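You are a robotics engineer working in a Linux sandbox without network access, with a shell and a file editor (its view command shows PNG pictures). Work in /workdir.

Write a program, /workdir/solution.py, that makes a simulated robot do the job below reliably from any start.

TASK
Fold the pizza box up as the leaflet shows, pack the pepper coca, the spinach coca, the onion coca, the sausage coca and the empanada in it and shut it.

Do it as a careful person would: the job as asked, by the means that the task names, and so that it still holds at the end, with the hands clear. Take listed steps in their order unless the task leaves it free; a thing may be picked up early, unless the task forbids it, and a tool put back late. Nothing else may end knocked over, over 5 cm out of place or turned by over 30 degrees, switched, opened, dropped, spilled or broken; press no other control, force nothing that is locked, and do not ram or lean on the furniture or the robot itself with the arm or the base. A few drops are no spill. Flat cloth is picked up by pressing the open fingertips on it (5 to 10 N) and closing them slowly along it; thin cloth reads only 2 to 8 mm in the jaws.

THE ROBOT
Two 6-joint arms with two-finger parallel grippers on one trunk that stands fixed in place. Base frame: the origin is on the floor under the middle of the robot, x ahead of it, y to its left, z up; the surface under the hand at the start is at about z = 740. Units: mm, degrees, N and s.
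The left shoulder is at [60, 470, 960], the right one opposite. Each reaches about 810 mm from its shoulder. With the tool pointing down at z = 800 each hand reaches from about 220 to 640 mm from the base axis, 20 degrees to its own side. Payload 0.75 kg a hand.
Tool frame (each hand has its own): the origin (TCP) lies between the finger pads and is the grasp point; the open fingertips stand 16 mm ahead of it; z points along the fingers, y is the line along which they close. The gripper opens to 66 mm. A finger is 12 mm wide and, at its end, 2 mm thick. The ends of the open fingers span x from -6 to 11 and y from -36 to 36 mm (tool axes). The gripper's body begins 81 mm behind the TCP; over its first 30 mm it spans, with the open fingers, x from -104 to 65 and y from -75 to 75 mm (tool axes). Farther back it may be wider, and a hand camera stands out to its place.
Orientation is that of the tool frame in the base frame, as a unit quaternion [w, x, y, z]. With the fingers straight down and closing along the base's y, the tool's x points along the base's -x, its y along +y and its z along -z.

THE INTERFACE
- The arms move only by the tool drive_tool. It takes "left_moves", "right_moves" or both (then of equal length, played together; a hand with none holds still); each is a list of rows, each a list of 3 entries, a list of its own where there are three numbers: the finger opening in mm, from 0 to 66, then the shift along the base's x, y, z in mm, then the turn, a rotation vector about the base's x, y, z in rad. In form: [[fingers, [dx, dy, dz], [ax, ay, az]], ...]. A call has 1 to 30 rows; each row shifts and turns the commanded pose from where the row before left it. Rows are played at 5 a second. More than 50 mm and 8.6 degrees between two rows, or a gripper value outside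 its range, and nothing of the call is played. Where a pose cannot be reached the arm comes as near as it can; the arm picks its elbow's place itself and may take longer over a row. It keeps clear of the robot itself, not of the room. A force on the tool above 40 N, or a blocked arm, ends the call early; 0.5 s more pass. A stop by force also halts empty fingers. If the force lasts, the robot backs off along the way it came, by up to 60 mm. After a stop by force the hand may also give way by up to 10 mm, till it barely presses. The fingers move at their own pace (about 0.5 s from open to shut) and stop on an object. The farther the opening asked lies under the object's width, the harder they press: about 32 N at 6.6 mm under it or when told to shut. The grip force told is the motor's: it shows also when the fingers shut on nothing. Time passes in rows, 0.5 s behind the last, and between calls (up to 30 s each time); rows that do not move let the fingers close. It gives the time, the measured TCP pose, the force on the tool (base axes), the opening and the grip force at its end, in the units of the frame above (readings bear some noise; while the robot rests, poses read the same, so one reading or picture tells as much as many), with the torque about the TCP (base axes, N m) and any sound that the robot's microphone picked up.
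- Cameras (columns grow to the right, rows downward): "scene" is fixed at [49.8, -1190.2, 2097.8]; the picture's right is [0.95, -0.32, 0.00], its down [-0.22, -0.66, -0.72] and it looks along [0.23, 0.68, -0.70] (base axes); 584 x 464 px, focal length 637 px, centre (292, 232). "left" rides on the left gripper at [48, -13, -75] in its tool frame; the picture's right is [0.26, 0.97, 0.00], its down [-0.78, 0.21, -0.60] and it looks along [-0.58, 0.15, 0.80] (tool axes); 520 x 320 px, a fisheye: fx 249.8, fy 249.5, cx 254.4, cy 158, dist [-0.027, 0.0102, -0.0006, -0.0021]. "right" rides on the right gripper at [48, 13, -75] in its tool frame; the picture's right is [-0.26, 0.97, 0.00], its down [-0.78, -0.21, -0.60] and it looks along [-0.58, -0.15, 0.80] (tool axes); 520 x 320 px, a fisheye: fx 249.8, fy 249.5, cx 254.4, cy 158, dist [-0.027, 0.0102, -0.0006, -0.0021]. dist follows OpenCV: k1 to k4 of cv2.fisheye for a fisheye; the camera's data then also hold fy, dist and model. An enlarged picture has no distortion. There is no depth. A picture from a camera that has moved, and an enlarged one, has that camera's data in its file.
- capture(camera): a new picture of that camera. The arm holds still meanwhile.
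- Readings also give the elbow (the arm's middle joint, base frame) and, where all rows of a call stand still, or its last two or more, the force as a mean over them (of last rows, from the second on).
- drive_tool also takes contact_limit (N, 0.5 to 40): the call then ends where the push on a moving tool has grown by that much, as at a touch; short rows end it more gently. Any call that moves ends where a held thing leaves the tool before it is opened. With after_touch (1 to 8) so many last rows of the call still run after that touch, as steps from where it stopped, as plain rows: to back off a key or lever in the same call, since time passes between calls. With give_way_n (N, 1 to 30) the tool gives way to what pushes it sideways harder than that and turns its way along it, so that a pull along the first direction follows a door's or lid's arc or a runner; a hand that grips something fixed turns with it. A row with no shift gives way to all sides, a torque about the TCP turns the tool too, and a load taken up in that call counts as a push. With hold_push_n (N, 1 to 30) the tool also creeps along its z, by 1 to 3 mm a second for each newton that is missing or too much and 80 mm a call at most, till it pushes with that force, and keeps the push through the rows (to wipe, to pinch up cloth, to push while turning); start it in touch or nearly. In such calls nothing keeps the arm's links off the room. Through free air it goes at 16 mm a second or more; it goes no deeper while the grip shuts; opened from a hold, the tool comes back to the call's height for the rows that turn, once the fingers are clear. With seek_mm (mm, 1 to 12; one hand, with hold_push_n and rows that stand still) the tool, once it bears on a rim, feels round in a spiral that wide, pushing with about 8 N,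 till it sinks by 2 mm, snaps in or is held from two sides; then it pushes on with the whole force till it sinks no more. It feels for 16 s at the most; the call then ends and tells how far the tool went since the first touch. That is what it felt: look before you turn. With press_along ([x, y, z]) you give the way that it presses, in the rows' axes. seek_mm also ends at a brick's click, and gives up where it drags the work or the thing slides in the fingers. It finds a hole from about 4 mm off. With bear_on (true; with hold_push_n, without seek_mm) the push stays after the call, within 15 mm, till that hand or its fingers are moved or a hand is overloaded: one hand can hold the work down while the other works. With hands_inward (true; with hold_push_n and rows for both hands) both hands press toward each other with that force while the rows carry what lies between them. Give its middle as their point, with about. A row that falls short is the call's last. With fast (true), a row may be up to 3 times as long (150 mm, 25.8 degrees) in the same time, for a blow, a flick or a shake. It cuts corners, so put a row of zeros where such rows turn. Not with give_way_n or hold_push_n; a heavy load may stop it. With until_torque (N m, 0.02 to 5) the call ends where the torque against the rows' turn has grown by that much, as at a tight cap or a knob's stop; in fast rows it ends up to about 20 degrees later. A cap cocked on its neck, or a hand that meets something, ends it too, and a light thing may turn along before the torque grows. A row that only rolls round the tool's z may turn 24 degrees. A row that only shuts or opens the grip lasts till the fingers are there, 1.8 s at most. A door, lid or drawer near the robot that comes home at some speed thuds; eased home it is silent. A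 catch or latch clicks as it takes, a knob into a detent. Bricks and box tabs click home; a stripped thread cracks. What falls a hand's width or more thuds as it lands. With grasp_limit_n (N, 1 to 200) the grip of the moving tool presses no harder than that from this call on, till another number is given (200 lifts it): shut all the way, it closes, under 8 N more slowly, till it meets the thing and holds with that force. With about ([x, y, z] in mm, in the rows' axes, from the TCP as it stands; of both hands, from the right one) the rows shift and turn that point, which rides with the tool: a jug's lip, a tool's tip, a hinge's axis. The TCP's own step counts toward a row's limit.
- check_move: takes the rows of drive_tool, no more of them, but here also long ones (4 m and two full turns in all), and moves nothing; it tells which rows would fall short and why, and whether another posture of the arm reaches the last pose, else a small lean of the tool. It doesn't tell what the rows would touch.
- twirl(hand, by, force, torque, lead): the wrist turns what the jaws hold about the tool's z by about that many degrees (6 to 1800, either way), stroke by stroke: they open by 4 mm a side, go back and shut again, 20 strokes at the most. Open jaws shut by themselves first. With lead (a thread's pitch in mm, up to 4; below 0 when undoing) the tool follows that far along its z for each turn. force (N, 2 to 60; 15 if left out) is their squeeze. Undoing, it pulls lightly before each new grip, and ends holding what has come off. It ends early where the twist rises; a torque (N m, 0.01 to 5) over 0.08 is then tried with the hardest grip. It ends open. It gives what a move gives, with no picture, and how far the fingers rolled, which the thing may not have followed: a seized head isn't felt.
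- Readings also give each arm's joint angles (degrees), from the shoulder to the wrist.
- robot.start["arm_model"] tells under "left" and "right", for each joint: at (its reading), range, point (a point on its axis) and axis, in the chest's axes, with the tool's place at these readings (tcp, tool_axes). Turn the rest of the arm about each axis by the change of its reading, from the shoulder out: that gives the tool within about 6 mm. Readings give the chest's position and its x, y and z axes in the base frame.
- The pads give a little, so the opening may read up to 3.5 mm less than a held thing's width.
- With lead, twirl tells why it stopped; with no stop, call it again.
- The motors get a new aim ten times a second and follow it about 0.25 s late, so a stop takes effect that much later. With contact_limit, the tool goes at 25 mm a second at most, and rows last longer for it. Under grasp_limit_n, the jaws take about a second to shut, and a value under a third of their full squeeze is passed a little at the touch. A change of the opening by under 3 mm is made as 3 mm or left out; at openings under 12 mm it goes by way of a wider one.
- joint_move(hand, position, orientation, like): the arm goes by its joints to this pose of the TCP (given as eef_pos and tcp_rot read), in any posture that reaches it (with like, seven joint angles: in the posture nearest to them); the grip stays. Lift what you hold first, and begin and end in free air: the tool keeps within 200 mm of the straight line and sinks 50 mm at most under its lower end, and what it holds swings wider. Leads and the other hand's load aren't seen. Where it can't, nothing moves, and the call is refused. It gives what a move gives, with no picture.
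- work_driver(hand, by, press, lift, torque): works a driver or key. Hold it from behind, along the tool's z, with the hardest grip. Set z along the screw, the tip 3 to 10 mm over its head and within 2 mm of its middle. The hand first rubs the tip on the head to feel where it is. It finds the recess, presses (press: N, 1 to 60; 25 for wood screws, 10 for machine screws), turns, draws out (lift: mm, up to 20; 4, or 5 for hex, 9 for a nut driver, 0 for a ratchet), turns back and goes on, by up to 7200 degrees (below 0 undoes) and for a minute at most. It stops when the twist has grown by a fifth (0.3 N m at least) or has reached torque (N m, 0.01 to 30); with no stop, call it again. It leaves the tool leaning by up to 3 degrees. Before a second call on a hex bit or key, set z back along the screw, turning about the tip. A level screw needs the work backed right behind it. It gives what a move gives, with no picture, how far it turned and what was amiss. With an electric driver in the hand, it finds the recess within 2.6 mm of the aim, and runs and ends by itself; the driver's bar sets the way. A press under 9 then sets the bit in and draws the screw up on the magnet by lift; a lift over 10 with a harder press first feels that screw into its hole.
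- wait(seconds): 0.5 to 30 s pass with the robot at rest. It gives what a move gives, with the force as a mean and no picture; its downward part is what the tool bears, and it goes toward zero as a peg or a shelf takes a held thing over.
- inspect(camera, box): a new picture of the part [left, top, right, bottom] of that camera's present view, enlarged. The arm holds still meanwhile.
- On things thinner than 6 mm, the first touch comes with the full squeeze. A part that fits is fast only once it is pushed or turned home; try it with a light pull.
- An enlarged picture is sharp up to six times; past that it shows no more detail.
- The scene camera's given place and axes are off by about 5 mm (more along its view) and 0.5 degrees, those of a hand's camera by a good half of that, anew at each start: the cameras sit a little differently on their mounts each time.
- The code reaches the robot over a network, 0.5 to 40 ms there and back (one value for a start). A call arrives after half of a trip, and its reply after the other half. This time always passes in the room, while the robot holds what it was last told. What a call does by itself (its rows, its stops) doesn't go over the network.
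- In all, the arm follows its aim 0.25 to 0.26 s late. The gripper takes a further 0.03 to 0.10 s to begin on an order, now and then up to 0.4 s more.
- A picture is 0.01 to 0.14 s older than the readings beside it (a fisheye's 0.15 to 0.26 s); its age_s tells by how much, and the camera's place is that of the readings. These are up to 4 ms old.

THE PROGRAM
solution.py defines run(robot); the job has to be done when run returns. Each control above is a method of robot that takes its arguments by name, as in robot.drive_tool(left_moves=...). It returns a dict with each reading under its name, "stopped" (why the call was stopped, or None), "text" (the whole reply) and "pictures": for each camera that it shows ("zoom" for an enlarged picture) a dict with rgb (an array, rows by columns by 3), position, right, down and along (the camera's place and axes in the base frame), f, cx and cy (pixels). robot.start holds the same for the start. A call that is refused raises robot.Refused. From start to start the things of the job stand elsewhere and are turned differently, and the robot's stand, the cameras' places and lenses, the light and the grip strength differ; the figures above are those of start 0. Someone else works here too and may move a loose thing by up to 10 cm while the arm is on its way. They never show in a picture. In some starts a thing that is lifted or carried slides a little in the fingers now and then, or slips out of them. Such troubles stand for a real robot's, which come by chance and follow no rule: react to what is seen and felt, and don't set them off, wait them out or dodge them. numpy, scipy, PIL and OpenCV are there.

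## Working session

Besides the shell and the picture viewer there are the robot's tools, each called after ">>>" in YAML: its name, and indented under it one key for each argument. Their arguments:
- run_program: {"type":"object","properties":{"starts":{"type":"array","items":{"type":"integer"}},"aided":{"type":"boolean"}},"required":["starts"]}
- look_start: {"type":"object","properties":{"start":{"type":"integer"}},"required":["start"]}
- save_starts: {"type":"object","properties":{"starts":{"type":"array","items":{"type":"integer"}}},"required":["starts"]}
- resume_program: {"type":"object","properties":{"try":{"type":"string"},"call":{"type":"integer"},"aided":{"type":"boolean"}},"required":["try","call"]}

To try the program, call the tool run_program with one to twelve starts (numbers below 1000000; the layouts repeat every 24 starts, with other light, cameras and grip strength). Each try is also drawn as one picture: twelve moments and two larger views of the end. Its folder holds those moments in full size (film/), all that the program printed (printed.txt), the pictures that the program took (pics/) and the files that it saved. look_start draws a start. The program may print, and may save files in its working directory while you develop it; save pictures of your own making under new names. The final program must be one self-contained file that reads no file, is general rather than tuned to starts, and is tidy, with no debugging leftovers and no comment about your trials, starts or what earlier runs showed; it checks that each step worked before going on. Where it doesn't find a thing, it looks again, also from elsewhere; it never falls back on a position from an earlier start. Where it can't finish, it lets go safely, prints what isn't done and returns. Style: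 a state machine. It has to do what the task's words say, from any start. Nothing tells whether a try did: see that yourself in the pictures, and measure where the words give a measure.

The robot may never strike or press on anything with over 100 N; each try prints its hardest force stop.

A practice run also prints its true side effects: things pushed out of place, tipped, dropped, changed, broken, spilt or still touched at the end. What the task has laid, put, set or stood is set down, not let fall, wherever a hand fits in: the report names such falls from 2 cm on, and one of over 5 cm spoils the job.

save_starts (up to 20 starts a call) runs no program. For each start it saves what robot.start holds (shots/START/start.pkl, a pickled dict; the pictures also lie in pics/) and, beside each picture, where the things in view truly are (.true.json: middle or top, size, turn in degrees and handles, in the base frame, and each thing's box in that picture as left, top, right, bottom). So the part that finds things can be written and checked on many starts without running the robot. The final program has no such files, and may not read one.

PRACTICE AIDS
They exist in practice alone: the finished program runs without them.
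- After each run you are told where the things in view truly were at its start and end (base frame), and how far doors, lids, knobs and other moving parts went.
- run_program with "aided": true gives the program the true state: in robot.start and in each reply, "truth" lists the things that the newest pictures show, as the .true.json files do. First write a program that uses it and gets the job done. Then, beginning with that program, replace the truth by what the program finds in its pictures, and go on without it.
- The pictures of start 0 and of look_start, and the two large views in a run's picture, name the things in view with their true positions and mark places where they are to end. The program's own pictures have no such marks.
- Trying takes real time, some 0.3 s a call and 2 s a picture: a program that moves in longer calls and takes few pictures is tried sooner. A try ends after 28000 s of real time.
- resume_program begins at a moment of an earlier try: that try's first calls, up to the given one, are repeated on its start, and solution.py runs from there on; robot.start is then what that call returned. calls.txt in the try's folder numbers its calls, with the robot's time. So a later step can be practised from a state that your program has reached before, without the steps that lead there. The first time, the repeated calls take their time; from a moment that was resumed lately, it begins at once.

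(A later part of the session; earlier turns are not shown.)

```bash
cd /workdir && cat src/g_skills.py
```

```text
# ---------------------------------------------------------------- moves on the box

class Skill:
    """A move that can be made in several ways, each given by a few tool poses in the box's frame."""
    ENOUGH = 1.2

    def __init__(self, rig, angles=None):
        self.rig, self.tracker = rig, rig.tracker
        self.angles = rig.angles if angles is None else angles
        self.arm = None

    def ways(self):
        """Each way's drawback, followed by its settings."""
        raise NotImplementedError

    def setup(self, *settings):
        raise NotImplementedError

    def outline(self):
        """The poses that the hand must be able to take, in their order."""
        raise NotImplementedError

    def firm_spots(self):
        """The points that the hand presses on, which need the table under them."""
        return [np.zeros(3)]

    def ratings(self, boxes):
        """The comfort and the merit of each way for each arm, with the box at each of these poses."""
        paths, spots, drawbacks = [], [], []
        for drawback, *settings in self.ways():
            self.setup(*settings)
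            paths.append(self.outline())
            spots.append(self.firm_spots())
            drawbacks.append(drawback)
        paths = boxes[:, None, None] @ np.array(paths)
        firm = (placed(boxes[:, None], np.array(spots))[..., 0].min(-1) - Room.FIRM_FROM) / 5 + 1
        comfort = np.minimum([self.rig.comfort(arm, paths) for arm in self.rig.arms], firm)
        return comfort, np.minimum(comfort, self.ENOUGH) - np.array(drawbacks) * np.clip(comfort, 0.3, 1)

    def comfort(self, boxes):
        return np.concatenate([self.ratings(part)[0].max((0, 2)) for part in np.array_split(boxes, len(boxes) // 500 + 1)])

    def choose(self, variety=0):
        """Settle on the best way; with some variety, on one of the next best."""
        comfort, merit = (rating[:, 0] for rating in self.ratings(self.rig.box[None]))
        ranked = np.argsort(-merit, axis=None)
        ranked = ranked[:max(1, (merit > max(merit.max() - 0.5, 0.2)).sum())]
        arm, way = np.unravel_index(ranked[variety % len(ranked)], merit.shape)
        self.arm = self.rig.arms[arm]
        self.setup(*list(self.ways())[way][1:])
        return self

    def step(self, T=None, width=None, force=None):
        """A step given in the box's frame."""
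        box = self.rig.box
        return Step(None if T is None else box @ T, width, None if force is None else box[:3, :3] @ force)

    def tip(self, y=0.0, x=2.5):
        """Where a spot of the fingertips' plane is, in the box's frame."""
        return placed(inverse(self.rig.box) @ self.arm.pose, [x, y, FINGERTIP])

    def swept(self, width=OPEN):
        """The room that the arm needs for this move."""
        path = list(self.rig.box @ np.array(self.outline()))
        return self.arm.cloud([(T, width) for T in path + [shifted(path[0], 70 * Z), shifted(path[-1], 70 * Z)]])

    def sight(self, T, width=OPEN):
        """Hover at a pose and take a close look at the box."""
        self.rig.fly(self.arm, self.rig.box @ T, width)
        self.tracker.loosen(2.5, 1)
        if not self.rig.look(self.arm):
            raise Stopped("the box is not where it was")

    def hover(self, T, width=None):
        """Come to rest at a pose in free air."""
        for _ in range(3):
            self.arm.glide(self.step(T, width), pace=15)
            if length(difference(self.arm.aim, self.rig.box @ T)[:3]) < 1.2:
                break


def pressing_poses(rig, arm, spots, boxes, rolls=(0,), turns=(0,)):
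    """Poses in which shut fingertips press on the card while the box is at each of these poses, with their merits."""
    raised = card_points(rig.angles)
    raised = cKDTree(np.vstack([raised[raised[:, 2] > 8], Z * 1e3]))
    paths, drawbacks = [], []
    for spot in spots:
        points = placed(boxes, np.r_[spot, THICKNESS])
        if points[:, 0].min() < Room.FIRM_FROM:
            continue
        for tipped, swerve, roll in product((0, 12, 24, 36), turns, rolls):
            if tipped or not swerve:
                R = turn(Z, swerve) @ arm.natural(points.mean(0), tipped) @ turn(Z, roll)
                paths.append([tip_at(point, R) for point in points])
                drawbacks.append(tipped / 50 + abs(roll) / 300 + abs(swerve) / 300)
    if not paths:
        return []
    paths, fingers = np.array(paths), np.vstack(hand_parts(np.eye(4), 0)[:2])
    return [(min(comfort, 1) - drawback, path) for comfort, drawback, path in zip(rig.comfort(arm, paths), drawbacks, paths)
            if comfort > 0.1 and raised.query(placed(inverse(boxes) @ path, fingers), distance_upper_bound=12)[0].min() > 9]


def touch_down(rig, goals, force):
    """Bring shut fingertips down on the card and press."""
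    height = rig.safe_height()
    rig.move({arm: arm.route(shifted(T, 25 * Z), 0, height) for arm, T in goals.items()}, 45, 8, free=True)
    rig.move({arm: [Step(shifted(T, 6 * Z))] for arm, T in goals.items()}, 10, free=True)
    rig.move({arm: [Step(T), Step(force=-force * Z)] for arm, T in goals.items()}, 4)


def lift_off(rig, *arms):
    rig.move({arm: [RELAX, Step(shifted(arm.aim, 12 * Z)), Step(shifted(arm.aim, 80 * Z))] for arm in arms}, 35, free=True)


def hold_down(rig, arm, spots, avoid, force=20):
    """Hold the box to the table with one hand, clear of the points that the other one will sweep."""
    tree, best = cKDTree(avoid), []
    for merit, (T,) in pressing_poses(rig, arm, spots, rig.box[None], (0, -45, 45), (0, -35, 35)):
        gap = tree.query(arm.cloud([(T, 0)])[::3], distance_upper_bound=70)[0].min()
        best.append((merit + (min(gap, 60) - 60) / 15 - length(placed(inverse(rig.box), T[:3, 3])[:2] - spots[0]) / 200, gap, T))
    _, gap, T = max(best, key=lambda way: way[0], default=(0, 0, None))
    if gap < 25:
        raise Stopped("no room for a hand to hold the box")
    touch_down(rig, {arm: T}, force)


def drag(rig, goal, force=9.0):
    """Slide the box toward a place with a fingertip of each hand on it."""
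    start = rig.tracker.place
    way = np.r_[goal[:2] - start[:2], wrapped(goal[2] - start[2])]
    spots = grid((0, -45, 45, -75, 75), (-55, 0, 55, 180, 230, 280))
    if abs(rig.angles["front wall"]) < 2:
        spots = np.r_[spots, grid((0, -60, 60), (-120,))]
    for share in (1, 0.6, 0.3):
        boxes = planar([start, start + way * share])
        options = [sorted(pressing_poses(rig, arm, spots, boxes), key=lambda option: -option[0]) for arm in rig.arms]
        pairs = [(min(a[0], b[0]) + min(apart, 360) / 150, a[1], b[1]) for a, b in product(*options)
                 for apart in [(a[1] - b[1])[:, 1, 3].min()] if apart > 200]
        for _, *paths in sorted(pairs, key=lambda pair: -pair[0])[:12]:
            left, right = (arm.cloud([(T, 0) for T in path]) for arm, path in zip(rig.arms, paths))
            if cKDTree(left).query(right)[0].min() > 35:
                return slide(rig, {arm: path[0] for arm, path in zip(rig.arms, paths)}, way * share, force)
    raise Stuck("the box cannot be reached with both hands")


def slide(rig, starts, way, force):
    place = rig.tracker.place

    def at(arm, share):
        spot = placed(inverse(planar(place)) @ starts[arm], [2.5, 0, FINGERTIP])
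        return tip_at(placed(planar(place + way * share), spot), starts[arm][:3, :3])

    touch_down(rig, starts, force)
    travel = {arm: (at(arm, 1) - at(arm, 0))[:3, 3] for arm in starts}
    shares = np.linspace(0, 1, int(max(map(length, travel.values())) / 8) + 3)[1:]
    rig.tracker.assume_place(place + way, 10, 3)
    rig.move({arm: [Step(at(arm, share), None, capped(travel[arm] / 2, force / 2) - force * Z) for share in shares] + [STILL]
              for arm in starts})
    for _ in range(4):
        if max(length(arm.miss()[:2]) for arm in starts) < 2.5:
            break
        rig.move({arm: [Step(force=arm.force_to_arrive(2, 12)), STILL] for arm in starts})
    rig.move({arm: [Step(force=-force * Z)] for arm in starts})
    lift_off(rig, *starts)


class FlapSkill(Skill):
    """A move on a side, a wing or the flap while the panel that it hangs on lies flat."""
    LEEWAY = {**dict.fromkeys(SIDES, 65), **dict.fromkeys(WINGS, 35), FLAP: 55}

    def __init__(self, rig, name, angles=None):
        super().__init__(rig, angles)
        self.name, self.panel = name, PANELS[name]
        self.out, self.axis = self.panel.out, np.cross(self.panel.out, Z)
        self.span = ((self.panel.outline - self.panel.crease[:2]) @ self.out[:2]).max()

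    def ways(self):
        for along, heading, tipped in product((0, -0.5, 0.5, -1, 1), (1, -1), (6, 12, 18)):
            yield tipped / 40 + abs(along) / 5, along, heading, tipped

    def setup(self, along, heading, tipped):
        """The fingers close across the crease and lean a little along it, so that one corner of each tip leads."""
        self.hinge = self.panel.crease + self.axis * along * self.LEEWAY[self.name]
        R = attitude(lean(self.axis * heading, tipped), np.cross(Z, self.axis * heading))
        self.outer = np.sign(R[:, 1] @ self.out)
        self.upright = turn(Z, -6 * np.sign(np.cross(Z, R[:, 0]) @ self.out)) @ R

    def finger_at(self, point, tilt, width, finger):
        """The pose with the outer (1) or the inner (-1) fingertip at a point, tilted the way the card folds."""
        return tip_at(point, turn(self.axis, tilt) @ self.upright, finger * self.outer * width / 2, 7.5)


class Pry(FlapSkill):
    """Start a crease from flat: one fingertip pins the card inside it, the other lifts the free edge."""
    GAP, FIRST_TILT, LAST_TILT = 62.5, -3.3, 38

    def anchor(self):
        return self.hinge - self.out * (self.GAP - self.span) + THICKNESS * Z

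    def firm_spots(self):
        return [self.anchor()]

    def outline(self):
        return [self.finger_at(self.anchor(), tilt, width, -1) for tilt, width in ((0, OPEN), (20, 60), (40, 57))]

    def pinned(self, anchor, tilt, width, squeeze=0.0, force=None):
        return self.step(self.finger_at(anchor, tilt, width, -1), width - squeeze, force)

    def bear(self, reading):
        """The push that brings the force read to about so much."""
        felt = self.arm.felt
        lacking = np.sqrt(max(reading ** 2 - felt[:2] @ felt[:2], 100)) - felt[2]
        return -Z * np.clip(-self.arm.drive.force[2] + np.clip(0.8 * lacking, -8, 8), 8, 34) - 2 * self.out

    def run(self):
        arm, anchor, tilt = self.arm, self.anchor(), self.FIRST_TILT
        self.sight(self.finger_at(anchor + 70 * Z, tilt, OPEN, -1))
        self.hover(self.finger_at(anchor + 14 * Z, tilt, OPEN, -1))
        arm.glide(self.pinned(anchor + 6 * Z, tilt, OPEN), pace=12)
        self.tracker.loosen(8, 3, [self.name], 12)
        arm.move(self.pinned(anchor, tilt, OPEN), Step(force=-12 * Z), pace=3, grasp_limit_n=200)
        arm.fix_lag(*(self.pinned(anchor, t, self.GAP).pose for t in (tilt, 16)))
        push = -20 * Z - 2 * self.out
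        arm.move(self.pinned(anchor, tilt, OPEN, 0, push), self.pinned(anchor, tilt, self.GAP, 6), STILL, STILL, late=True)
        arm.move(self.step(force=self.bear(31)))
        for bent in (3, 9, 14, 18, 22, 26, 31, 37, 44, 52):
            width = arm.width
            anchor = np.r_[self.tip(-self.outer * width / 2, 7.5)[:2], THICKNESS]
            needed = bearing(self.span * sin(bent) - THICKNESS, self.span * cos(bent) + max(width + 2 - self.span, 0)) + 0.5
            if needed > self.LAST_TILT + 3 or width < self.span - 9:
                break
            tilt = min(needed, self.LAST_TILT)
            arm.move(self.pinned(anchor, tilt, width, min(11, 6 + bent / 3), self.bear(31 if bent < 19 else 27)), spin=4)
            if bent > 3 and arm.reading("grip_force") < 3:
                break
        self.tracker.assume_angle(self.name, max(float(springback(bent)) - 4, self.angles[self.name]), 9)
        self.let_go(anchor, tilt)

    def let_go(self, anchor, tilt):
        """Slide the box back to where it lay, then open while the hand rights itself."""
        arm, width = self.arm, self.arm.width
        arm.move(Step(force=-6 * Z))
        arm.fixed_lag = None
        back = capped(self.anchor() - anchor, 14)
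        anchor, count = anchor + back, max(int((OPEN - width) / 6), 3)
        righting = [self.pinned(anchor, tilt + (10 - tilt) * (k / count) ** 2, width + (OPEN - width) * k / (count - 1))
                    for k in range(1, count)] + [self.pinned(anchor, 10, OPEN)]
        arm.move(self.pinned(anchor, tilt, width, 0, back / 5 - 6 * Z)._replace(width=None), *righting, RELAX,
                 self.pinned(anchor + 15 * Z, 5, OPEN), pace=15, spin=8, late=True)
        arm.glide(self.pinned(anchor + 60 * Z, 0, OPEN))


class Press(FlapSkill):
    """Fold a started crease over with the pad of the outer finger, while the other hand holds the box."""
    TILT, WIDTH, FROM_EDGE, MOMENT = -6, 60.0, 11.0, 200.0

    def __init__(self, rig, name, goal=150.0, seconds=0.0, angles=None):
        super().__init__(rig, name, angles)
        self.goal, self.seconds = goal, seconds
        self.start = float(np.clip(self.angles.get(name, 0), 6, 110))

    def firm_spots(self):
        return [self.hinge - 12 * self.out]

    def contact(self, angle):
        """Where the fingertip is when the card stands at an angle: under its edge at first, then on its back."""
        along, back = self.out * cos(angle) + Z * sin(angle), self.out * sin(angle) - Z * cos(angle)
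        edge = self.hinge + (Z + back) * THICKNESS / 2 + self.span * along
        if angle >= 80:
            return edge - self.FROM_EDGE * along
        first = min(self.span * sin(self.start) - 1.5, self.FROM_EDGE)
        below = np.interp(angle, (50, 80), (first, self.FROM_EDGE))
        return edge - below * (Z + 0.19 * self.out)

    def at(self, angle, off=0.0):
        return self.finger_at(self.contact(angle) + off, self.TILT, self.WIDTH, 1)

    def outline(self):
        return [self.at(self.start, 7 * self.out), self.at(70), self.at(self.goal)]

    def push(self, angle, bent):
        """The force on card that is bent so far beyond its rest."""
        strength = self.MOMENT / (self.span - self.FROM_EDGE) * np.clip(bent / 40, 0, 1)
        return strength * (Z * cos(angle) - self.out * sin(angle)) - self.out * np.interp(angle, (45, 80), (3, 0))

    def reached(self):
        inward, up = (self.tip(self.outer * self.WIDTH / 2, 7.5) - self.hinge - Z * THICKNESS / 2) @ np.c_[-self.out, Z]
        return 180 - bearing(up, inward) + np.degrees(THICKNESS / 2 / np.hypot(inward, up))

    def run(self):
        rig, arm = self.rig, self.arm
        if self.name in SIDES:
            spots = grid((0, -55, 55), (0, -50, 50, 115, -115))
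        else:
            spots = grid((0, -55, 55), (230, 280, 180, 115, 50))
        hold_down(rig, arm.other, spots, self.swept())
        clear = 7 * self.out + (self.span * sin(self.start) + 10 - self.contact(self.start)[2]) * Z
        self.sight(self.at(self.start, clear + 40 * Z), self.WIDTH)
        self.start = float(np.clip(rig.angles[self.name], 6, 110))
        self.hover(self.at(self.start, clear))
        self.hover(self.at(self.start, 7 * self.out))
        self.tracker.loosen(4, 2, CREASES, 0.5)
        self.tracker.assume_angle(self.name, (self.start + springback(self.goal)) / 2, 30)
        angles = np.linspace(self.start, self.goal, int((self.goal - self.start) / 6) + 2)
        arm.move(self.step(self.at(self.start), None, self.push(self.start, 0)), STILL, pace=3)
        arm.move(*(self.step(self.at(a), None, self.push(a, a - self.start)) for a in angles[1:]), STILL)
        aim = self.goal
        for _ in range(3):
            if abs(self.goal - self.reached()) < 1.5:
                break
            aim += np.clip(0.8 * (self.goal - self.reached()), -8, 8)
            arm.move(self.step(self.at(aim)), STILL)
        rig.wait(self.seconds)
        rest = springback(self.goal)
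        arm.move(*(self.step(self.at(a), None, self.push(a, a - rest - 10) * (a > rest)) for a in np.linspace(aim, rest, 9)[1:]))
        arm.glide(self.step(self.at(rest, 10 * self.out), None, NO_FORCE), self.step(self.at(rest, 10 * self.out + 50 * Z)), pace=20)
        lift_off(rig, arm.other)
        if self.name in SIDES:
            self.tracker.loosen(0, 0, [name for name in CREASES if PANELS[name].parent == self.name], 10)


class Twist(Skill):
    """Fold an ear in: pinch it from above and swing it round its crease, while the other hand holds the box."""

    def __init__(self, rig, name, goal=160.0, seconds=0.0, angles=None):
        super().__init__(rig, angles)
        self.name, self.goal, self.seconds = name, goal, seconds
        self.panel, self.start = PANELS[name], self.angles.get(name, 0)
        self.depth = np.interp(goal, (155, 168), (20, 13))

    def ways(self):
        return [(0, 1), (0, -1)]

    def setup(self, flip):
        self.flip = flip

    def at(self, angle, above=0.0):
        side = self.panel.parent
        up = PANELS[side].out
        spot = self.panel.crease + up * (49.4 - self.depth + above) + self.panel.out * (36 + self.depth / 3)
        poses = panel_poses({side: min(self.angles.get(side, 90), 91), self.name: angle})
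        return poses[self.name] @ tip_at(spot, attitude(-up, Z * self.flip))

    def outline(self):
        return [self.at(angle) for angle in np.linspace(self.start, self.goal, 5)]

    def run(self):
        rig, arm, v = self.rig, self.arm, self.panel.out[1]
        spots = grid((0, -50, 50), (140, 190, 240) if v < 0 else (-140, -175, -50))
        hold_down(rig, arm.other, spots, self.swept(30))
        self.sight(self.at(self.start, 75), 40)
        self.angles, self.start = rig.angles, rig.angles[self.name]
        self.hover(self.at(self.start, self.depth + 12), 30)
        rest = springback(self.goal) + 3 * (self.seconds > 0)
        self.tracker.loosen(4, 2, [self.panel.parent], 1.5)
        self.tracker.assume_angle(self.name, (self.start + rest) / 2, 30)
        arm.move(self.step(self.at(self.start)), pace=10)
        arm.move(Step(width=0), STILL, grasp_limit_n=200)
        arm.move(*(self.step(self.at(a)) for a in np.linspace(self.start, self.goal, 22)[1:]), STILL, spin=8)
        rig.wait(self.seconds)
        arm.move(*(self.step(self.at(a)) for a in np.linspace(self.goal, rest, 10)[1:]), spin=8)
        arm.glide(Step(width=22), STILL, self.step(self.at(rest, 70)), pace=30)
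        lift_off(rig, arm.other)
```

```bash
cd /workdir && for f in front tray lid e35 shut e39 ld fake; do echo "#### $f"; cat dev/$f.py; done
```

```text
#### front
def side_holder(g,H,work,lift=0,v=50):
    b=boxpose(g.e.x[24:]); tree=cKDTree(np.concatenate([clouds(g.a[other(H)],[w[:3]]) for w in work])); best=[]
    for su in(1,-1):
        for flip in(1,-1):
            for ln in(0,-10,-20):
                T=mul(b,side_grip(g,su,v,flip,ln*np.sign(v))); k=margin(g.a[H],[T,(T[0]+Z*lift,T[1])]); c=tree.query(clouds(g.a[H],[(*T,0)]))[0].min()
                best.append((min(k,1)+min(c-30,30)/15+ln/60-min(ang(g,('right' if su>0 else 'left')+' side',85),90)/2,len(best),T,su,(su,flip,ln,round(k,1),round(c))))
    _,_,T,su,info=max(best); print('holder',info); return T,su
def front(g,h):
    H=other(h); g.truebox(); a=g.a[h]; e=lambda t:np.array([-np.cos(rad(t)),np.sin(rad(t))])
    def tool(vz,t,w,f,F=None,k=1):
        R=frame(lean(Y,t),Y*f); return (*mul(boxpose(g.e.x[24:]),(tipto([0,vz[0]-91.5,vz[1]],R,k*f*w/2),R)),w,F)
    def tip(fw,top,r): return [0,1.5]+51.2*e(fw)+6.5*e(fw+min(top*.6,90))+r*e(fw+top)+2*e(fw+top-90)
    def under(vz,f): return tool(vz,35,60,f,k=-1)
    def up(f): return [under([0,1.5]+r*e(th),f) for th,r in ((12,90),(25,86),(40,84),(55,84),(70,84),(85,84),(70,84),(55,84),(42,84),(45,125))]
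    def one(fw,top,f,N=0): return tool(tip(fw,top,40),36,60,f,-N*g.B@np.r_[0,e(fw+top-90)])
    def two(top,t,f,N=0,sq=0,r=40,push=2):
        I=tip(90,top,r); p,R,w,F=tool(I,t,(I[0]+1.5)/np.cos(rad(t)),f,-N*Z+g.V*push); return p,R,max(w-sq,0),F
    def ways(f): return [[one(30,0,f),one(45,0,f),one(60,0,f),one(75,3,f),one(88,8,f,2)],[one(90,25,f,3),one(90,42,f,3)],[one(90,55,f,4),two(70,33,f,3)],
        [two(85,25,f,4),two(100,15,f,4)],[two(112,8,f,4),two(124,3,f,4,1)],[two(136,0,f,3,2,42),two(148,0,f,3,2,44)],[two(158,0,f,1,3,45,0)]]
    m,f=max((margin(a,up(f)+sum(ways(f),[]),True),f) for f in(1,-1)); W=ways(f); print('roll',m)
    T,su=side_holder(g,H,[W[2][-1],W[4][-1],W[-1][-1]],45); s0=ang(g,('right' if su>0 else 'left')+' side',85)
    g.fly(h,*under((-125,70),f)[:3]); g.mv(h,under((-120,14),f),free=True); g.mv(h,under((-118,4),f),step=6)
    pinch(g,H,T); g.mv(H,(T[0]+Z*45,),step=12); g.ang(f"lifted IW z {g.T['inner wall']['centre'][2]}")
    g.mv(h,under((-93,4),f),step=8); g.mv(H,T,(None,None,None,-Z*8),(*turned(T,g.W(su*101.5,0,1.5),-su*g.V,92-s0),None,-Z*14),step=12); g.ang('under'); g.truebox()
    g.mv(h,*up(f)[:6],step=12); g.ang('raised'); g.mv(h,*up(f)[6:],step=15); g.ang('back'); g.truebox(); W=ways(f)
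    p,R=W[0][0][:2]; g.mv(h,(p-g.V*25+Z*60,R,60),(p-g.V*25,),free=True)
    for k,part in enumerate(W):
        g.mv(h,*part,step=12,late=k>1); g.ang(f"{a.miss()} w{g.r[h+'_width']:.0f} G{g.r[h+'_grip_force']:.0f} F{a.F()}")
    for push,lift in ((0,0),(0,0),(-4,0),(-4,3),(-8,3),(-8,6),(-12,6)):
        w=g.r[h+'_width']; p,R,_,_=tool((-1.5,10),0,w,f,k=-1); g.mv(h,(p,R,0,g.V*push+Z*lift),(None,),(None,),step=5); g.ang(f"sq {a.miss()} w{g.r[h+'_width']:.1f} F{a.F()}")
        if g.r[h+'_width']<10: break
    g.mv(h,(None,None,None,[0,0,0]))
    g.mv(h,(None,None,50),(None,),(None,)); g.ang('open'); g.mv(h,(a.aim()[0]+Z*80,),free=True); unpinch(g,H); park(g,*SH); g.zoom(g.W(0,-60,30),300); g.ang()
#### tray
def posture(a,poses):
    return [a.kin.solve(p,R)[0] for p,R,*_ in poses]
def clouds(a,poses): return np.concatenate([armcloud(a.h,a.kin,q,p[2]) for q,p in zip(posture(a,poses),poses)])
def hold(g,h,uv,work,want=20):
    "press the base down, leaning clear of the other hand's poses"
    a=g.a[h]; tree=cKDTree(np.concatenate([clouds(g.a[other(h)],[w]) for w in work])); P=g.W(*uv,3); best=[]; d0=outward(h,P)
    for ln in (0,10,20,30):
        for az in (0,-30,30,-60,60):
            for roll in (0,-45,45):
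                d=rv(Z*rad(az))@d0; R=frame(lean(d,ln),np.cross(Z,d))@rv(Z*rad(roll)); way=[(tipto(P+Z*90,R),R,0),(tipto(P,R),R,0)]; m=margin(a,way)
                if m>.2: c=tree.query(clouds(a,way[1:]))[0].min(); best.append((min(m,1)+min(c-30,30)/15-ln/60-abs(roll)/300,len(best),R,(ln,az,roll,float(round(m,1)),round(c))))
    _,_,R,info=max(best); print('hold',info); T=tipto(P,R)
    g.fly(h,T+Z*110,R,0); g.mv(h,(T+Z*25,),free=True,step=45); g.mv(h,(T+Z*6,),step=10,free=True)
    g.mv(h,(T,),(None,None,None,-Z*want),step=4)
def side_grip(g,su,v,flip,ln=0,deep=24):
    "the tool's pose, in the box's frame, that pinches a side wall from above"
    sg=rad(ang(g,('right' if su>0 else 'left')+' side',85)); up=np.array([su*np.cos(sg),0,np.sin(sg)]); n=np.array([-su*np.sin(sg),0,np.cos(sg)])
    R=frame(-up*np.cos(rad(ln))+Y*np.sin(rad(ln)),n*flip); return tipto(np.array([su*101.5,v,1.5])+up*(51.2-deep),R),R
def boxpose(b,z=0): return np.array([b[0],b[1],740.+z]),rv(Z*rad(b[2]))
def pinch(g,h,T,w=40):
    up=-T[1][:,2]; g.fly(h,T[0]+up*90,T[1],w); g.mv(h,(T[0]+up*35,),free=True); g.mv(h,T,step=12); g.mv(h,(None,None,0),(None,),grasp_limit_n=200)
def unpinch(g,h,w=30):
    p,R=g.a[h].aim(); g.mv(h,(None,None,None,[0,0,0]),(None,None,w),(None,),(p-R[:,2]*80,),free=True)
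def carry(g,goal):
    g.truebox(); b0=g.e.x[24:].copy(); goal=np.array(goal,float); goal[2]=b0[2]+(goal[2]-b0[2]+180)%360-180; best=[]
    for h in SH:
        for su in(1,-1):
            for flip in(1,-1):
                T=side_grip(g,su,40,flip); best.append((margin(g.a[h],[mul(boxpose(b),T) for b in(b0,goal)]),len(best),h,T))
    m,_,h,T=max(best); pinch(g,h,mul(boxpose(b0),T)); g.mv(h,mul(boxpose(b0,3),T),mul(boxpose(goal,3),T),mul(boxpose(goal),T),step=12,turn=3); g.ang(f'carried {h} {m:.1f} {g.a[h].miss()}'); unpinch(g,h); park(g,h)
#### lid
def here(g): g.truebox(); return boxpose(g.e.x[24:]),angles(g)
def front_grip(g,h,u=0):
    b,A=here(g); C=[on(b,{'front wall':90},'front wall',(u,-91.5-26),(np.sin(rad(ln)),np.cos(rad(ln))),f,z=3.2) for f in(1,-1) for ln in(0,15,-15)]
    return max(C,key=lambda T:min(margin(g.a[h],[T]),2)+T[1][2,2]*-10)
def top_press(g,h):
    g.truebox(); P=g.W(0,-87,55); R=natural(h,P,8); T=tipto(P,R); g.fly(h,T+Z*60,R,0); g.mv(h,(T+Z*8,),free=True); g.mv(h,(T,),(None,None,None,-Z*10),step=4); g.ang('top 10')
    for N in (20,30): g.mv(h,(None,None,None,-Z*N),(None,)); g.ang(f'top {N} {g.a[h].F()}')
    release(g,h,80); g.ang('released')
def carry2(g,h,goal):
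    T=front_grip(g,h); b=boxpose(g.e.x[24:]); T0=mul(inv(b),T); pinch(g,h,T); g.mv(h,(T[0]+Z*3,),mul(boxpose(goal,3),T0),mul(boxpose(goal),T0),step=12,turn=3); g.ang('carried'); unpinch(g,h)
def raise_lid(g,h):
    H=other(h); a=g.a[h]; T=front_grip(g,H); b,A=here(g)
    def tool(v,z,t,f): R=frame(lean(-Y,t),Y*f); return (*mul(b,(tipto([0,v,z],R,f*33),R)),66)
    def held(bw,f,fl=None): return (*on(b,{'back wall':bw,'lid flap':max(0,28-bw) if fl is None else fl},'lid flap',(0,332),(0,-1),f),0)
    m,f=max((margin(a,[tool(364,4,50,f)]+[held(x,f) for x in(14,30,60,90)],True),f) for f in(1,-1)); k=np.sign(tool(364,4,50,f)[1][:,1]@held(14,1)[1][:,1]); print('raise',m)
    g.fly(h,*tool(366,70,50,f)); g.mv(h,tool(366,14,50,f),free=True); g.mv(h,tool(366,5,50,f),step=6)
    pinch(g,H,T); g.mv(H,turned(T,g.W(0,-93,0),g.U,14),step=8,turn=3); g.ang(f"tilted flap z {g.T['lid flap']['centre'][2]}")
    g.mv(h,tool(335,12,55,f),held(13,k)[:2],step=10); g.ang('near'); g.mv(h,(None,None,0),(None,)); g.ang(f"w{g.r[h+'_width']}")
    g.mv(H,T,(None,None,None,-Z*10),step=8,turn=3); g.ang('down')
    for part in ((20,30,40,50),(60,70,80,90)): g.mv(h,*[held(x,k) for x in part],step=25); g.ang(f'{a.miss()} {a.F()}')
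    g.mv(h,*[held(x,k) for x in(80,70,60,50,42)],step=25); unpinch(g,h); g.ang('let go')
def twist(g,h,name,uv,dirs,goal,rest,also=lambda e:{},hold=0):
    b,A=here(g); a=g.a[h]; e0=A[name]; best=[]
    def at(e,d,f,back=0): return on(b,{**A,**also(e),name:e},name,np.array(uv)-back*np.array(d),d,f)
    for i,d in enumerate(dirs):
        for f in(1,-1):
            E=np.linspace(e0,goal,7); m,why=margin(a,[at(e,d,f) for e in E],True)
            c=min(gap(card_cloud(b,{**A,**also(e),name:e},(name,)),hand_cloud(h,at(e,d,f),3)) for e in E[3:]); best.append((min(m,1)+min(c,6)/3-i/10,i,f,(why,round(m,1),round(c))))
    _,i,f,info=max(best); d=dirs[i]; txt=f'{name} {i} {info}'
    g.fly(h,*at(e0,d,f,70),36); g.mv(h,at(e0,d,f,35),free=True,step=20); g.mv(h,at(e0,d,f),step=10); g.mv(h,(None,None,0),(None,),grasp_limit_n=200)
    for e1 in (50,100,goal):
        g.mv(h,*[at(e,d,f) for e in np.linspace(e0,e1,6)[1:]],turn=8); e0=e1; txt+=f" |{e1} {ang(g,name):.0f} w{g.r[h+'_width']:.0f} m{np.linalg.norm(a.miss()):.0f}"
    if hold: g.note(g.robot.wait(seconds=hold)); g.n+=1
    g.mv(h,*[at(e,d,f) for e in np.linspace(goal,rest,8)[1:]],turn=8); g.mv(h,(None,None,26),(None,),at(rest,d,f,70),free=True); g.ang(txt)
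def wing(g,h,su,goal=155):
    twist(g,h,('right' if su>0 else 'left')+' lid wing',(su*128,276),[(-su*np.sin(rad(t)),-np.cos(rad(t))) for t in(0,15,30,40)],goal,.63*goal-10)
def flap(g,h,goal=120):
    A=angles(g); twist(g,h,'lid flap',(0,335),[(np.sin(rad(t)),-np.cos(rad(t))) for t in(0,20,-20,40,-40)],goal,.63*goal-10,lambda e:{'back wall':A['back wall']-(A['back wall']-22)*np.clip((e-60)/50,0,1)})
#### e35
HOME=np.array([372,74,181.])
def rebite(g,name,goal):
    b,A=refresh(g); f,m=fold(g,name,say=True); f.bite(A[name],goal,first=True,hold=10); release(g,f.h,50); park(g,f.h); refresh(g)
def hold_top(g,H,N=8):
    P0=g.W(0,-89,54); R=pick_R(g.a[H],[P0],[frame(lean(g.V,t),g.U*f) for t in(35,40,45) for f in(1,-1)]); T=tipto(P0,R)
    g.fly(H,T+Z*70,R,0); g.mv(H,(T+Z*8,),free=True); g.mv(H,(T,),(None,None,None,-Z*N),step=4)
def close(g,h):
    b,A=refresh(g); a=g.a[h]; H=other(h); hold_top(g,H); b0=A['back wall']
    P=[lid_at(b,b0,0,160,30)]+[lid_at(b,x,0,r) for x,r in zip(np.linspace(b0,90,6),(160,160,150,130,100,80))]+[lid_at(b,90,L,80+L/5) for L in(10,20,30,40,50,60,70,80,86,92)]
    R=pick_R(a,P,[frame(lean(-g.V,t),g.U)@rv(Z*rad(r)) for t in(55,60,65) for r in(0,180)])
    g.fly(h,tipto(P[0]+g.V*50,R),R,0); g.mv(h,(tipto(P[0],R),),free=True)
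    for i,j in ((1,7),(7,10),(10,12),(12,14),(14,15),(15,16),(16,17)):
        g.mv(h,*[(tipto(P[k],R),None,None,-g.V*1.5-Z*(k>10)*2) for k in range(i,j)],step=15); refresh(g); g.ang(f'{a.miss()} {a.F()}')
    g.mv(h,(None,None,None,-Z*8),(None,)); refresh(g); g.ang('8N')
def free(g):
    release(g,'left',60); refresh(g); g.ang('H off')
    a=g.R; g.mv('right',(None,None,None,[0,0,0]),(a.aim()[0]+Z*12,),free=True,step=4); refresh(g); g.ang('12 up'); g.mv('right',(a.aim()[0]+Z*30,),free=True,step=8); refresh(g); g.ang('42 up'); release(g,'right'); park(g,*SH); refresh(g)
def raise_by_wing(g,h,su=-1):
    b,A=refresh(g); a=g.a[h]; n=('right' if su>0 else 'left')+' lid wing'; hold_base(g,other(h),(0,10),20)
    def held(bw,f,back=0):
        p,R=on(b,{'back wall':bw,n:A[n]},n,(su*(122+back),250),(-su,0),f); R1=rv(g.U*rad(-bw*.9))@R; return tipto(p+R@[2.5,0,16],R1),R1
    m,f=max((margin(a,[held(x,f) for x in range(0,51,10)],True),f) for f in(1,-1)); print('raise',m)
    if m[0]<0: raise Abort()
    g.fly(h,*held(0,f,70),36); g.mv(h,held(0,f,30),free=True); g.mv(h,held(0,f),step=10); g.mv(h,(None,None,0),(None,))
    for part in ((10,20,30),(40,50)): g.mv(h,*[held(x,f) for x in part],step=25); refresh(g); g.ang(f'{a.miss()} {a.F()}')
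    g.note(g.robot.wait(seconds=30)); g.n+=1
    g.mv(h,*[held(x,f) for x in(40,30,20)],step=25); unpinch(g,h,40); release(g,other(h)); park(g,*SH); refresh(g)
def main(g,robot):
    g.mute=('front',' top','inner',' ear'); g.stages(('flap2',0),('raised',lambda:raise_by_wing(g,'right')),('shut',lambda:close(g,'right')),('free',lambda:free(g)))
    print(' '*700)
RESUME=('074_start21','flap2')
#### shut
def refresh(g): g.zoom(g.W(0,100,80),620); return here(g)
def pick_R(a,P,Rs):
    "the orientation that is most comfortable along these fingertip places"
    M=[margin(a,[(tipto(p,R),R) for p in P],True) for R in Rs]; i=int(np.argmax([min(m[0],1.5)-k/20 for k,m in enumerate(M)])); print('pick',i,round(M[i][0],1),M[i][1]); return Rs[i]
def hold_base(g,h,uv,N=15):
    P=g.W(*uv,3); d=unit(outward(h,P)+g.V*.5); R=pick_R(g.a[h],[P,P+Z*90],[frame(lean(d,t),np.cross(Z,d))@rv(Z*rad(r)) for t in(25,15,8,35,50) for r in(0,90,-90)]); T=tipto(P,R)
    g.fly(h,T+Z*110,R,0); g.mv(h,(T+Z*25,),free=True,step=45); g.mv(h,(T+Z*6,),step=10,free=True); g.mv(h,(T,),(None,None,None,-Z*N),step=4)
def raise_by_flap(g,h):
    b,A=refresh(g); a=g.a[h]; f0=A['lid flap']; hold_base(g,other(h),(0,30),20)
    def held(bw,f,back=0,less=0): return on(b,{'back wall':bw,'lid flap':f0-max(0,bw-25)*.75},'lid flap',(0,337+back),(0,-1),f)
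    m,f=max((margin(a,[held(x,f) for x in range(0,71,10)],True),f) for f in(1,-1)); print('raise',m)
    g.fly(h,*held(0,f,70),36); g.mv(h,held(0,f,30),free=True); g.mv(h,held(0,f),step=10); g.mv(h,(None,None,0),(None,))
    for part in ((10,20,30,40),(50,60,70)): g.mv(h,*[held(x,f) for x in part],step=25); refresh(g); g.ang(f'{a.miss()} {a.F()}')
    g.note(g.robot.wait(seconds=30)); g.n+=1
    g.mv(h,*[held(x,f) for x in(60,50,40,30,22)],step=25); unpinch(g,h,40); release(g,other(h)); park(g,*SH); refresh(g)
def lid_at(b,bw,L,r,off=1.5): p,R=mul(b,panel({'back wall':bw,'lid':L},'lid')); return p+R@[0,142.7+r,-off]
def swing(g,h):
    b,A=refresh(g); a=g.a[h]; H=other(h); pinch(g,H,front_grip(g,H)); g.mv(H,(None,None,None,-Z*6)); b0=A['back wall']
    P=[lid_at(b,b0,0,160,30)]+[lid_at(b,x,0,r) for x,r in zip(np.linspace(b0,90,6),(160,160,150,130,100,80))]+[lid_at(b,90,L,80+L/5) for L in(10,20,30,40,50,56)]
    R=pick_R(a,P,[frame(lean(-g.V,t),g.U)@rv(Z*rad(r)) for t in(55,60,65) for r in(0,180,90,-90)])
    g.fly(h,tipto(P[0]+g.V*50,R),R,0); g.mv(h,(tipto(P[0],R),),free=True)
    for part in (P[1:7],P[7:10],P[10:]): g.mv(h,*[(tipto(p,R),None,None,-g.V*1.5) for p in part],step=15); refresh(g); g.ang(f'{a.miss()} {a.F()}')
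    p,R=g.a[H].aim(); g.mv(H,(None,None,30,[0,0,0]),(None,),(p+Z*25,),(p+Z*30-g.V*80,),free=True); refresh(g)
def tuck(g,h):
    b,A=refresh(g); a=g.a[h]; H=other(h)
    def V(lam,lf,t,f,w=40,up=0,F=None):
        p,R=mul(b,panel({'back wall':88,'lid':92-lam,'lid flap':lf},'lid flap')); R1=frame(lean(g.V,t),g.V*f); return tipto(p+R@[0,315.6+22,-1.5]+Z*up,R1,-f*w/2),R1,w,F
    m,t,f=max((min(margin(a,[V(l,65,t,f) for l in(40,10)]),1.5)-abs(t-20)/20,t,f) for t in(10,15,20,25,30) for f in(1,-1)); print('tuck',m,t,f)
    lam=180-A['back wall']-A['lid']; g.mv(h,(a.aim()[0]+Z*130,),free=True); g.fly(h,*V(lam,45,t,f,60,50)[:3]); g.mv(h,V(lam,45,t,f,60,10),free=True); g.mv(h,V(25,50,t,f,55),V(17,55,t,f,50),step=8); refresh(g); g.ang('H on')
    p,R=g.a[H].aim(); B=tipto(g.W(0,93,25),R); g.mv(H,(p+g.V*40+Z*20,None,None,[0,0,0]),(B+g.V*40+Z*50,),(B+g.V*20,),free=True); g.mv(H,(B,None,None,-g.V*2),step=6); refresh(g); g.ang('backstop')
    for lam,lf,F in ((17,85,2),(17,112,5),(13,108,5),(9.5,104,5)):
        g.mv(h,V(lam,lf,t,f,38,0,g.V*F),(None,),step=5); refresh(g); g.ang(f'{a.miss()} {a.F()}')
    g.mv(h,V(9.5,80,t,f,50,0,[0,0,0]),(None,)); g.mv(h,(a.aim()[0]+Z*60,),free=True); refresh(g); g.ang('off')
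    P=g.W(0,-68,54); R=natural(h,P,5); T=tipto(P,R); g.fly(h,T+Z*70,R,0); g.mv(h,(T,),(None,None,None,-Z*10),step=6); g.ang('pressed'); release(g,h); g.mv(H,(B+g.V*40+Z*20,None,None,[0,0,0]),free=True); park(g,*SH); refresh(g); g.ang('free')
    for k in range(2): g.note(g.robot.wait(seconds=30)); g.n+=1; refresh(g); g.ang('later')
#### e39
def hold_top(g,H,N=8):
    P0=g.W(0,-89,54); R=pick_R(g.a[H],[P0],[frame(lean(g.V,t),g.U*f) for t in(45,50) for f in(1,-1) if frame(lean(g.V,t),g.U*f)[2,0]<0]); T=tipto(P0,R,x=7.7)
    g.fly(H,T+Z*70,R,45); g.mv(H,(T+Z*8,),free=True); g.mv(H,(T,),(None,None,None,-Z*N),step=4)
def close(g,h):
    b,A=refresh(g); a=g.a[h]; H=other(h); hold_top(g,H); b0=A['back wall']
    P=[lid_at(b,b0,0,160,30)]+[lid_at(b,x,0,r) for x,r in zip(np.linspace(b0,90,6),(160,160,150,130,100,80))]+[lid_at(b,90,L,80+L/5) for L in(10,20,30,40,50,58)]
    R=pick_R(a,P,[frame(lean(-g.V,t),g.U*f) for t in(55,60,65) for f in(1,-1) if frame(lean(-g.V,t),g.U*f)[2,0]<0])
    g.fly(h,tipto(P[0]+g.V*50,R),R,45); g.mv(h,(tipto(P[0],R),),free=True)
    for i,j in ((1,7),(7,10),(10,13)):
        g.mv(h,*[(tipto(P[k],R),None,None,-g.V*1.5-Z*(k>10)) for k in range(i,j)],step=15); refresh(g); g.ang(f'{a.miss()} {a.F()}')
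def flap_at(b,L,f,d,off=1.5): p,R=mul(b,panel({'back wall':89,'lid':L,'lid flap':f},'lid flap')); return p+R@[0,315.6+d,-off]
def take(g,H):
    b,A=refresh(g); a=g.a[H]; L,f0=A['lid'],A['lid flap']; R=frame(lean(g.V,12),g.V*np.sign(g.V[1])); g.m['R']=R; g.m['f0']=f0
    at=lambda L,f,off=1.5:tipto(flap_at(b,L,f,23,off),R,33); p=a.aim()[0]; print(margin(a,[(at(L,f0,30),R),(at(80,100),R)],True))
    g.mv(H,(None,None,None,[0,0,0]),(p+Z*15-g.V*10,),(p+Z*25-g.V*55,),(at(L,f0,30)-g.V*85+Z*20,None,66),(at(L,f0,30)+Z*20,R),(at(L,f0,20),),free=True); refresh(g); g.ang('off')
    g.mv(H,(at(L,f0),),(at(max(L+4,66),f0+5),None,None,-Z),step=5); refresh(g); g.ang(f'on {a.miss()}')
    h=other(H); P=g.a[h]; p,R2=P.aim(); B=tipto(g.W(0,93,42),R2,x=-2.6); g.mv(h,(p+Z*30+g.V*10,None,None,[0,0,0]),(B+g.V*40+Z*70,),(B+g.V*25,),free=True); b,A=refresh(g); g.ang('P off')
    B=tipto(g.W(0,94,42),R2,x=-2.6); g.mv(h,(B+g.V*6,),free=True); g.mv(h,(B,),step=3); refresh(g); g.ang(f'backstop {P.miss()}')
def rel(g,H):
    b,A=here(g); p,R=g.a[H].pose(); T=inv(mul(b,panel(A,'lid flap'))); return T[1]@(p+R@[2.5,33,16])+T[0]-[0,315.6,0]
def tuck2(g,H):
    b,A=refresh(g); a=g.a[H]; h=other(H); P=g.a[h]; R=g.m['R']; f0=g.m['f0']; at=lambda L,f:tipto(flap_at(b,L,f,23),R,33)
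    for L,f in ((70,66),(70,72),(71,78),(71,84),(72,90),(72,95),(72,100),(72,104),(75,104),(78,104),(80,103)):
        N=(f-f0)*.08; g.go(**{H:[(at(L,f),None,None,g.V*N-Z*2)],h:[(None,None,None,-g.V*N)]},step=5); g.ang(f'{L} {f} {a.miss()} {P.miss()} {rel(g,H)}')
        if ang(g,'lid')<55: raise Abort()
    p=a.aim()[0]; g.go(**{H:[(None,None,None,[0,0,0]),(p-g.V*15+Z*5,),(p-g.V*15+Z*60,)],h:[(None,None,None,[0,0,0])]},step=10); refresh(g); g.ang('let go')
    T=tipto(g.W(0,-66,54),R,33); g.mv(H,(T+Z*55,),free=True); g.mv(H,(T,None,None,-Z*3),(None,None,None,-Z*10),step=6); refresh(g); g.ang('pressed'); g.note(g.robot.wait(seconds=30)); g.n+=1
    release(g,H); g.mv(h,(P.aim()[0]+g.V*40+Z*30,),free=True); park(g,*SH); refresh(g); g.ang('free')
    for k in range(2): g.note(g.robot.wait(seconds=30)); g.n+=1; refresh(g); g.ang('later')
def main(g,robot):
    g.mute=('front',' top','inner',' ear','wing','side'); g.stages(('down',0),('take',lambda:take(g,'left')),('tuck',lambda:tuck2(g,'left')))
    print(' '*700)
RESUME=('076_start21','down')
#### ld
import pickle,glob,json,sys,time
exec(''.join(open(f).read() for f in sorted(glob.glob('/workdir/src/*.py'))))
np.set_printoptions(precision=1,suppress=True,linewidth=200)
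def rdir(r): return sorted(glob.glob(f'/workdir/runs/{r}*'))[-1] if not r.startswith('/') else r
def load(r): return pickle.load(open(rdir(r)+'/log.pkl','rb'))
def fake_rig(reply):
    class R: start=reply
    return Rig(R)
def short(n): return ''.join(w[0] for w in n.split()).upper().replace('LW','W') if n!='lid' else 'L'
def picfiles(r): return sorted(glob.glob(rdir(r)+'/pics/*.png'))
def picdata(f):
    d=json.load(open(f[:-4]+'.json')); d=d.get('camera',d) if isinstance(d.get('camera'),dict) else d; d['rgb']=cv2.imread(f)[...,::-1].copy(); return d
def pictures(r):
    "all looks of a run as (record, Picture); also the pictures that were not fitted, by file"
    L,K=load(r); rig=fake_rig(pickle.load(open('/workdir/shots/0/start.pkl','rb'))); out=[]
    F=[(f,np.array(json.load(open(f[:-4]+'.json'))['position'])) for f in picfiles(r)]
    for k in K:
        arm=rig.arms[k['arm']=='right']; pos=(arm.linkage.pose(k['joints'])@k['mount'])[:3,3]
        c=[f for f,p in F if length(p-pos)<.06 and k['arm'] in f[-10:]]
        if not c: continue
        f=min(c,key=lambda f:abs(int(f.split('/')[-1].split('_')[0])-k['n']*1.2)); p=Picture(picdata(f),arm); p.joints,p.mount=k['joints'],k['mount']; p.clear=np.unpackbits(k['clear']).reshape(p.clear.shape); p.file=f; out.append((k,p))
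    return out
def overlay(p,tr,scale=1):
    im=p.rgb[...,::-1].copy(); im[p.clear==0]//=2; cam=inverse(planar(tr.place))@tr.camera(p); im=cv2.resize(im,None,fx=scale,fy=scale,interpolation=cv2.INTER_CUBIC)
    pts,ac,ix=SOLID.edges(tr.angles,cam[:3,3],p.pixel); px=p.project(placed(inverse(cam),pts)); e,f=p.find_edges(unit(pts-cam[:3,3])@cam[:3,:3],ac@cam[:3,:3],2)
    for q,ok,s in zip(px,f&(abs(e)<1.1),p.shows(px)):
        if s: cv2.circle(im,tuple(np.rint(((q+.5)*scale-.5)*16).astype(int)),12,(0,255,0) if ok else (0,0,255),-1,cv2.LINE_AA,4)
    return im
def tracker_at(x,P=None):
    t=Tracker(); t.x=x.copy()
    if P is not None: t.P=P.copy()
    return t
def mont(ims,cols,f='/workdir/view/m.png'):
    ims=list(ims); ims+=[ims[0]*0]*(-len(ims)%cols); cv2.imwrite(f,np.vstack([np.hstack(ims[i:i+cols]) for i in range(0,len(ims),cols)]))
#### fake
"offline dry run: ideal arms, no pictures; creases follow the priors"
import sys,pickle,time; st=int(sys.argv[1]); src=open('/workdir/solution.py').read(); exec(src)
import json,os; os.chdir('/tmp'); T={}
for c in ('scene','left','right'):
    for t in json.load(open(f'/workdir/shots/{st}/pics/000_{c}.true.json'))['things']: T[t['name']]=t
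class Fake:
    class Refused(Exception): pass
    def __init__(s): s.start=pickle.load(open(f'/workdir/shots/{st}/start.pkl','rb')); s.r={k:v for k,v in s.start.items() if k!='pictures'}
    def drive_tool(s,**kw):
        r=dict(s.r)
        for h in('left','right'):
            rows=kw.get(h+'_moves')
            if not rows: continue
            assert len(rows)<=30; p=np.array(r[h+'_eef_pos']); R=Rotation.from_quat(np.roll(r[h+'_tcp_rot'],-1))
            for w,d,a in rows: assert 0<=w<=66 and length(d)<50 and length(a)<.15; p=p+d; R=Rotation.from_rotvec(a)*R
            r[h+'_eef_pos']=p; r[h+'_tcp_rot']=np.roll(R.as_quat(),1); r[h+'_width']=w; r[h+'_grip_force']=10; r[h+'_contact_force']=[0,0,30]; r['time']+=len(rows)/5
        s.r=r; return r
    def wait(s,seconds): return s.r
JOINT_STIFFNESS*=1e4; JOINT_FRICTION*=0
def survey(s):
    b=T['pizza box']; s.tracker.assume_place([*b['centre'][:2],b['yaw']],1,.1); p=Picture(s.rig.robot.start['pictures']['scene']); s.rig.room.chart([(p,p.pose)],s.rig.box); s.rig.room.boards=[]
    for names,size in ((('pepper coca','spinach coca','onion coca'),(265,100)),(('sausage coca','empanada'),(180,100))):
        F=[np.array(T[n]['centre']) for n in names if n in T]
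        if len(F)==len(names): d=F[-1]-F[0]; s.rig.room.boards.append((np.r_[np.mean(F,0)[:2],bearing(d[1],d[0])],size))
    s.rig.room.update(); return 'decide'
Job.survey=survey
def look(s,arm):
    s.tracker.P[24:,24:]=np.eye(17)*.01; return True
Rig.look=look
def after(cls,f):
    old=cls.run
    def run(s):
        say(cls.__name__,getattr(s,'name',''),s.arm.name,round(float(s.rig.comfort(s.arm,s.rig.box@np.array(s.outline()))),1)) if V else 0; old(s)
        for n,a in f(s).items(): s.tracker.assume_angle(n,a,.1)
    cls.run=run
V=len(sys.argv)>2
after(Pry,lambda s:{s.name:17}); after(Press,lambda s:{s.name:springback(s.goal)+8*(s.seconds>0)}); after(Twist,lambda s:{s.name:springback(s.goal)-4+5*(s.seconds>0)})
if os.path.exists('/workdir/dev/fake2.py'): exec(open('/workdir/dev/fake2.py').read())
_p=print; print=lambda *a:0; run(Fake()); last=None; out=[]
for l in _TXT:
    w=l.split()
    if V and 'decide>' not in l: _p(l)
    elif '>' in w[1] and 'CRASH' not in l:
        if w[2:5]!=last: out.append(f"{w[1].split('>')[0]}({','.join(w[2:5])})"); last=w[2:5]
    elif not V: out.append(l[-160:].strip())
_p(st,*out)
```

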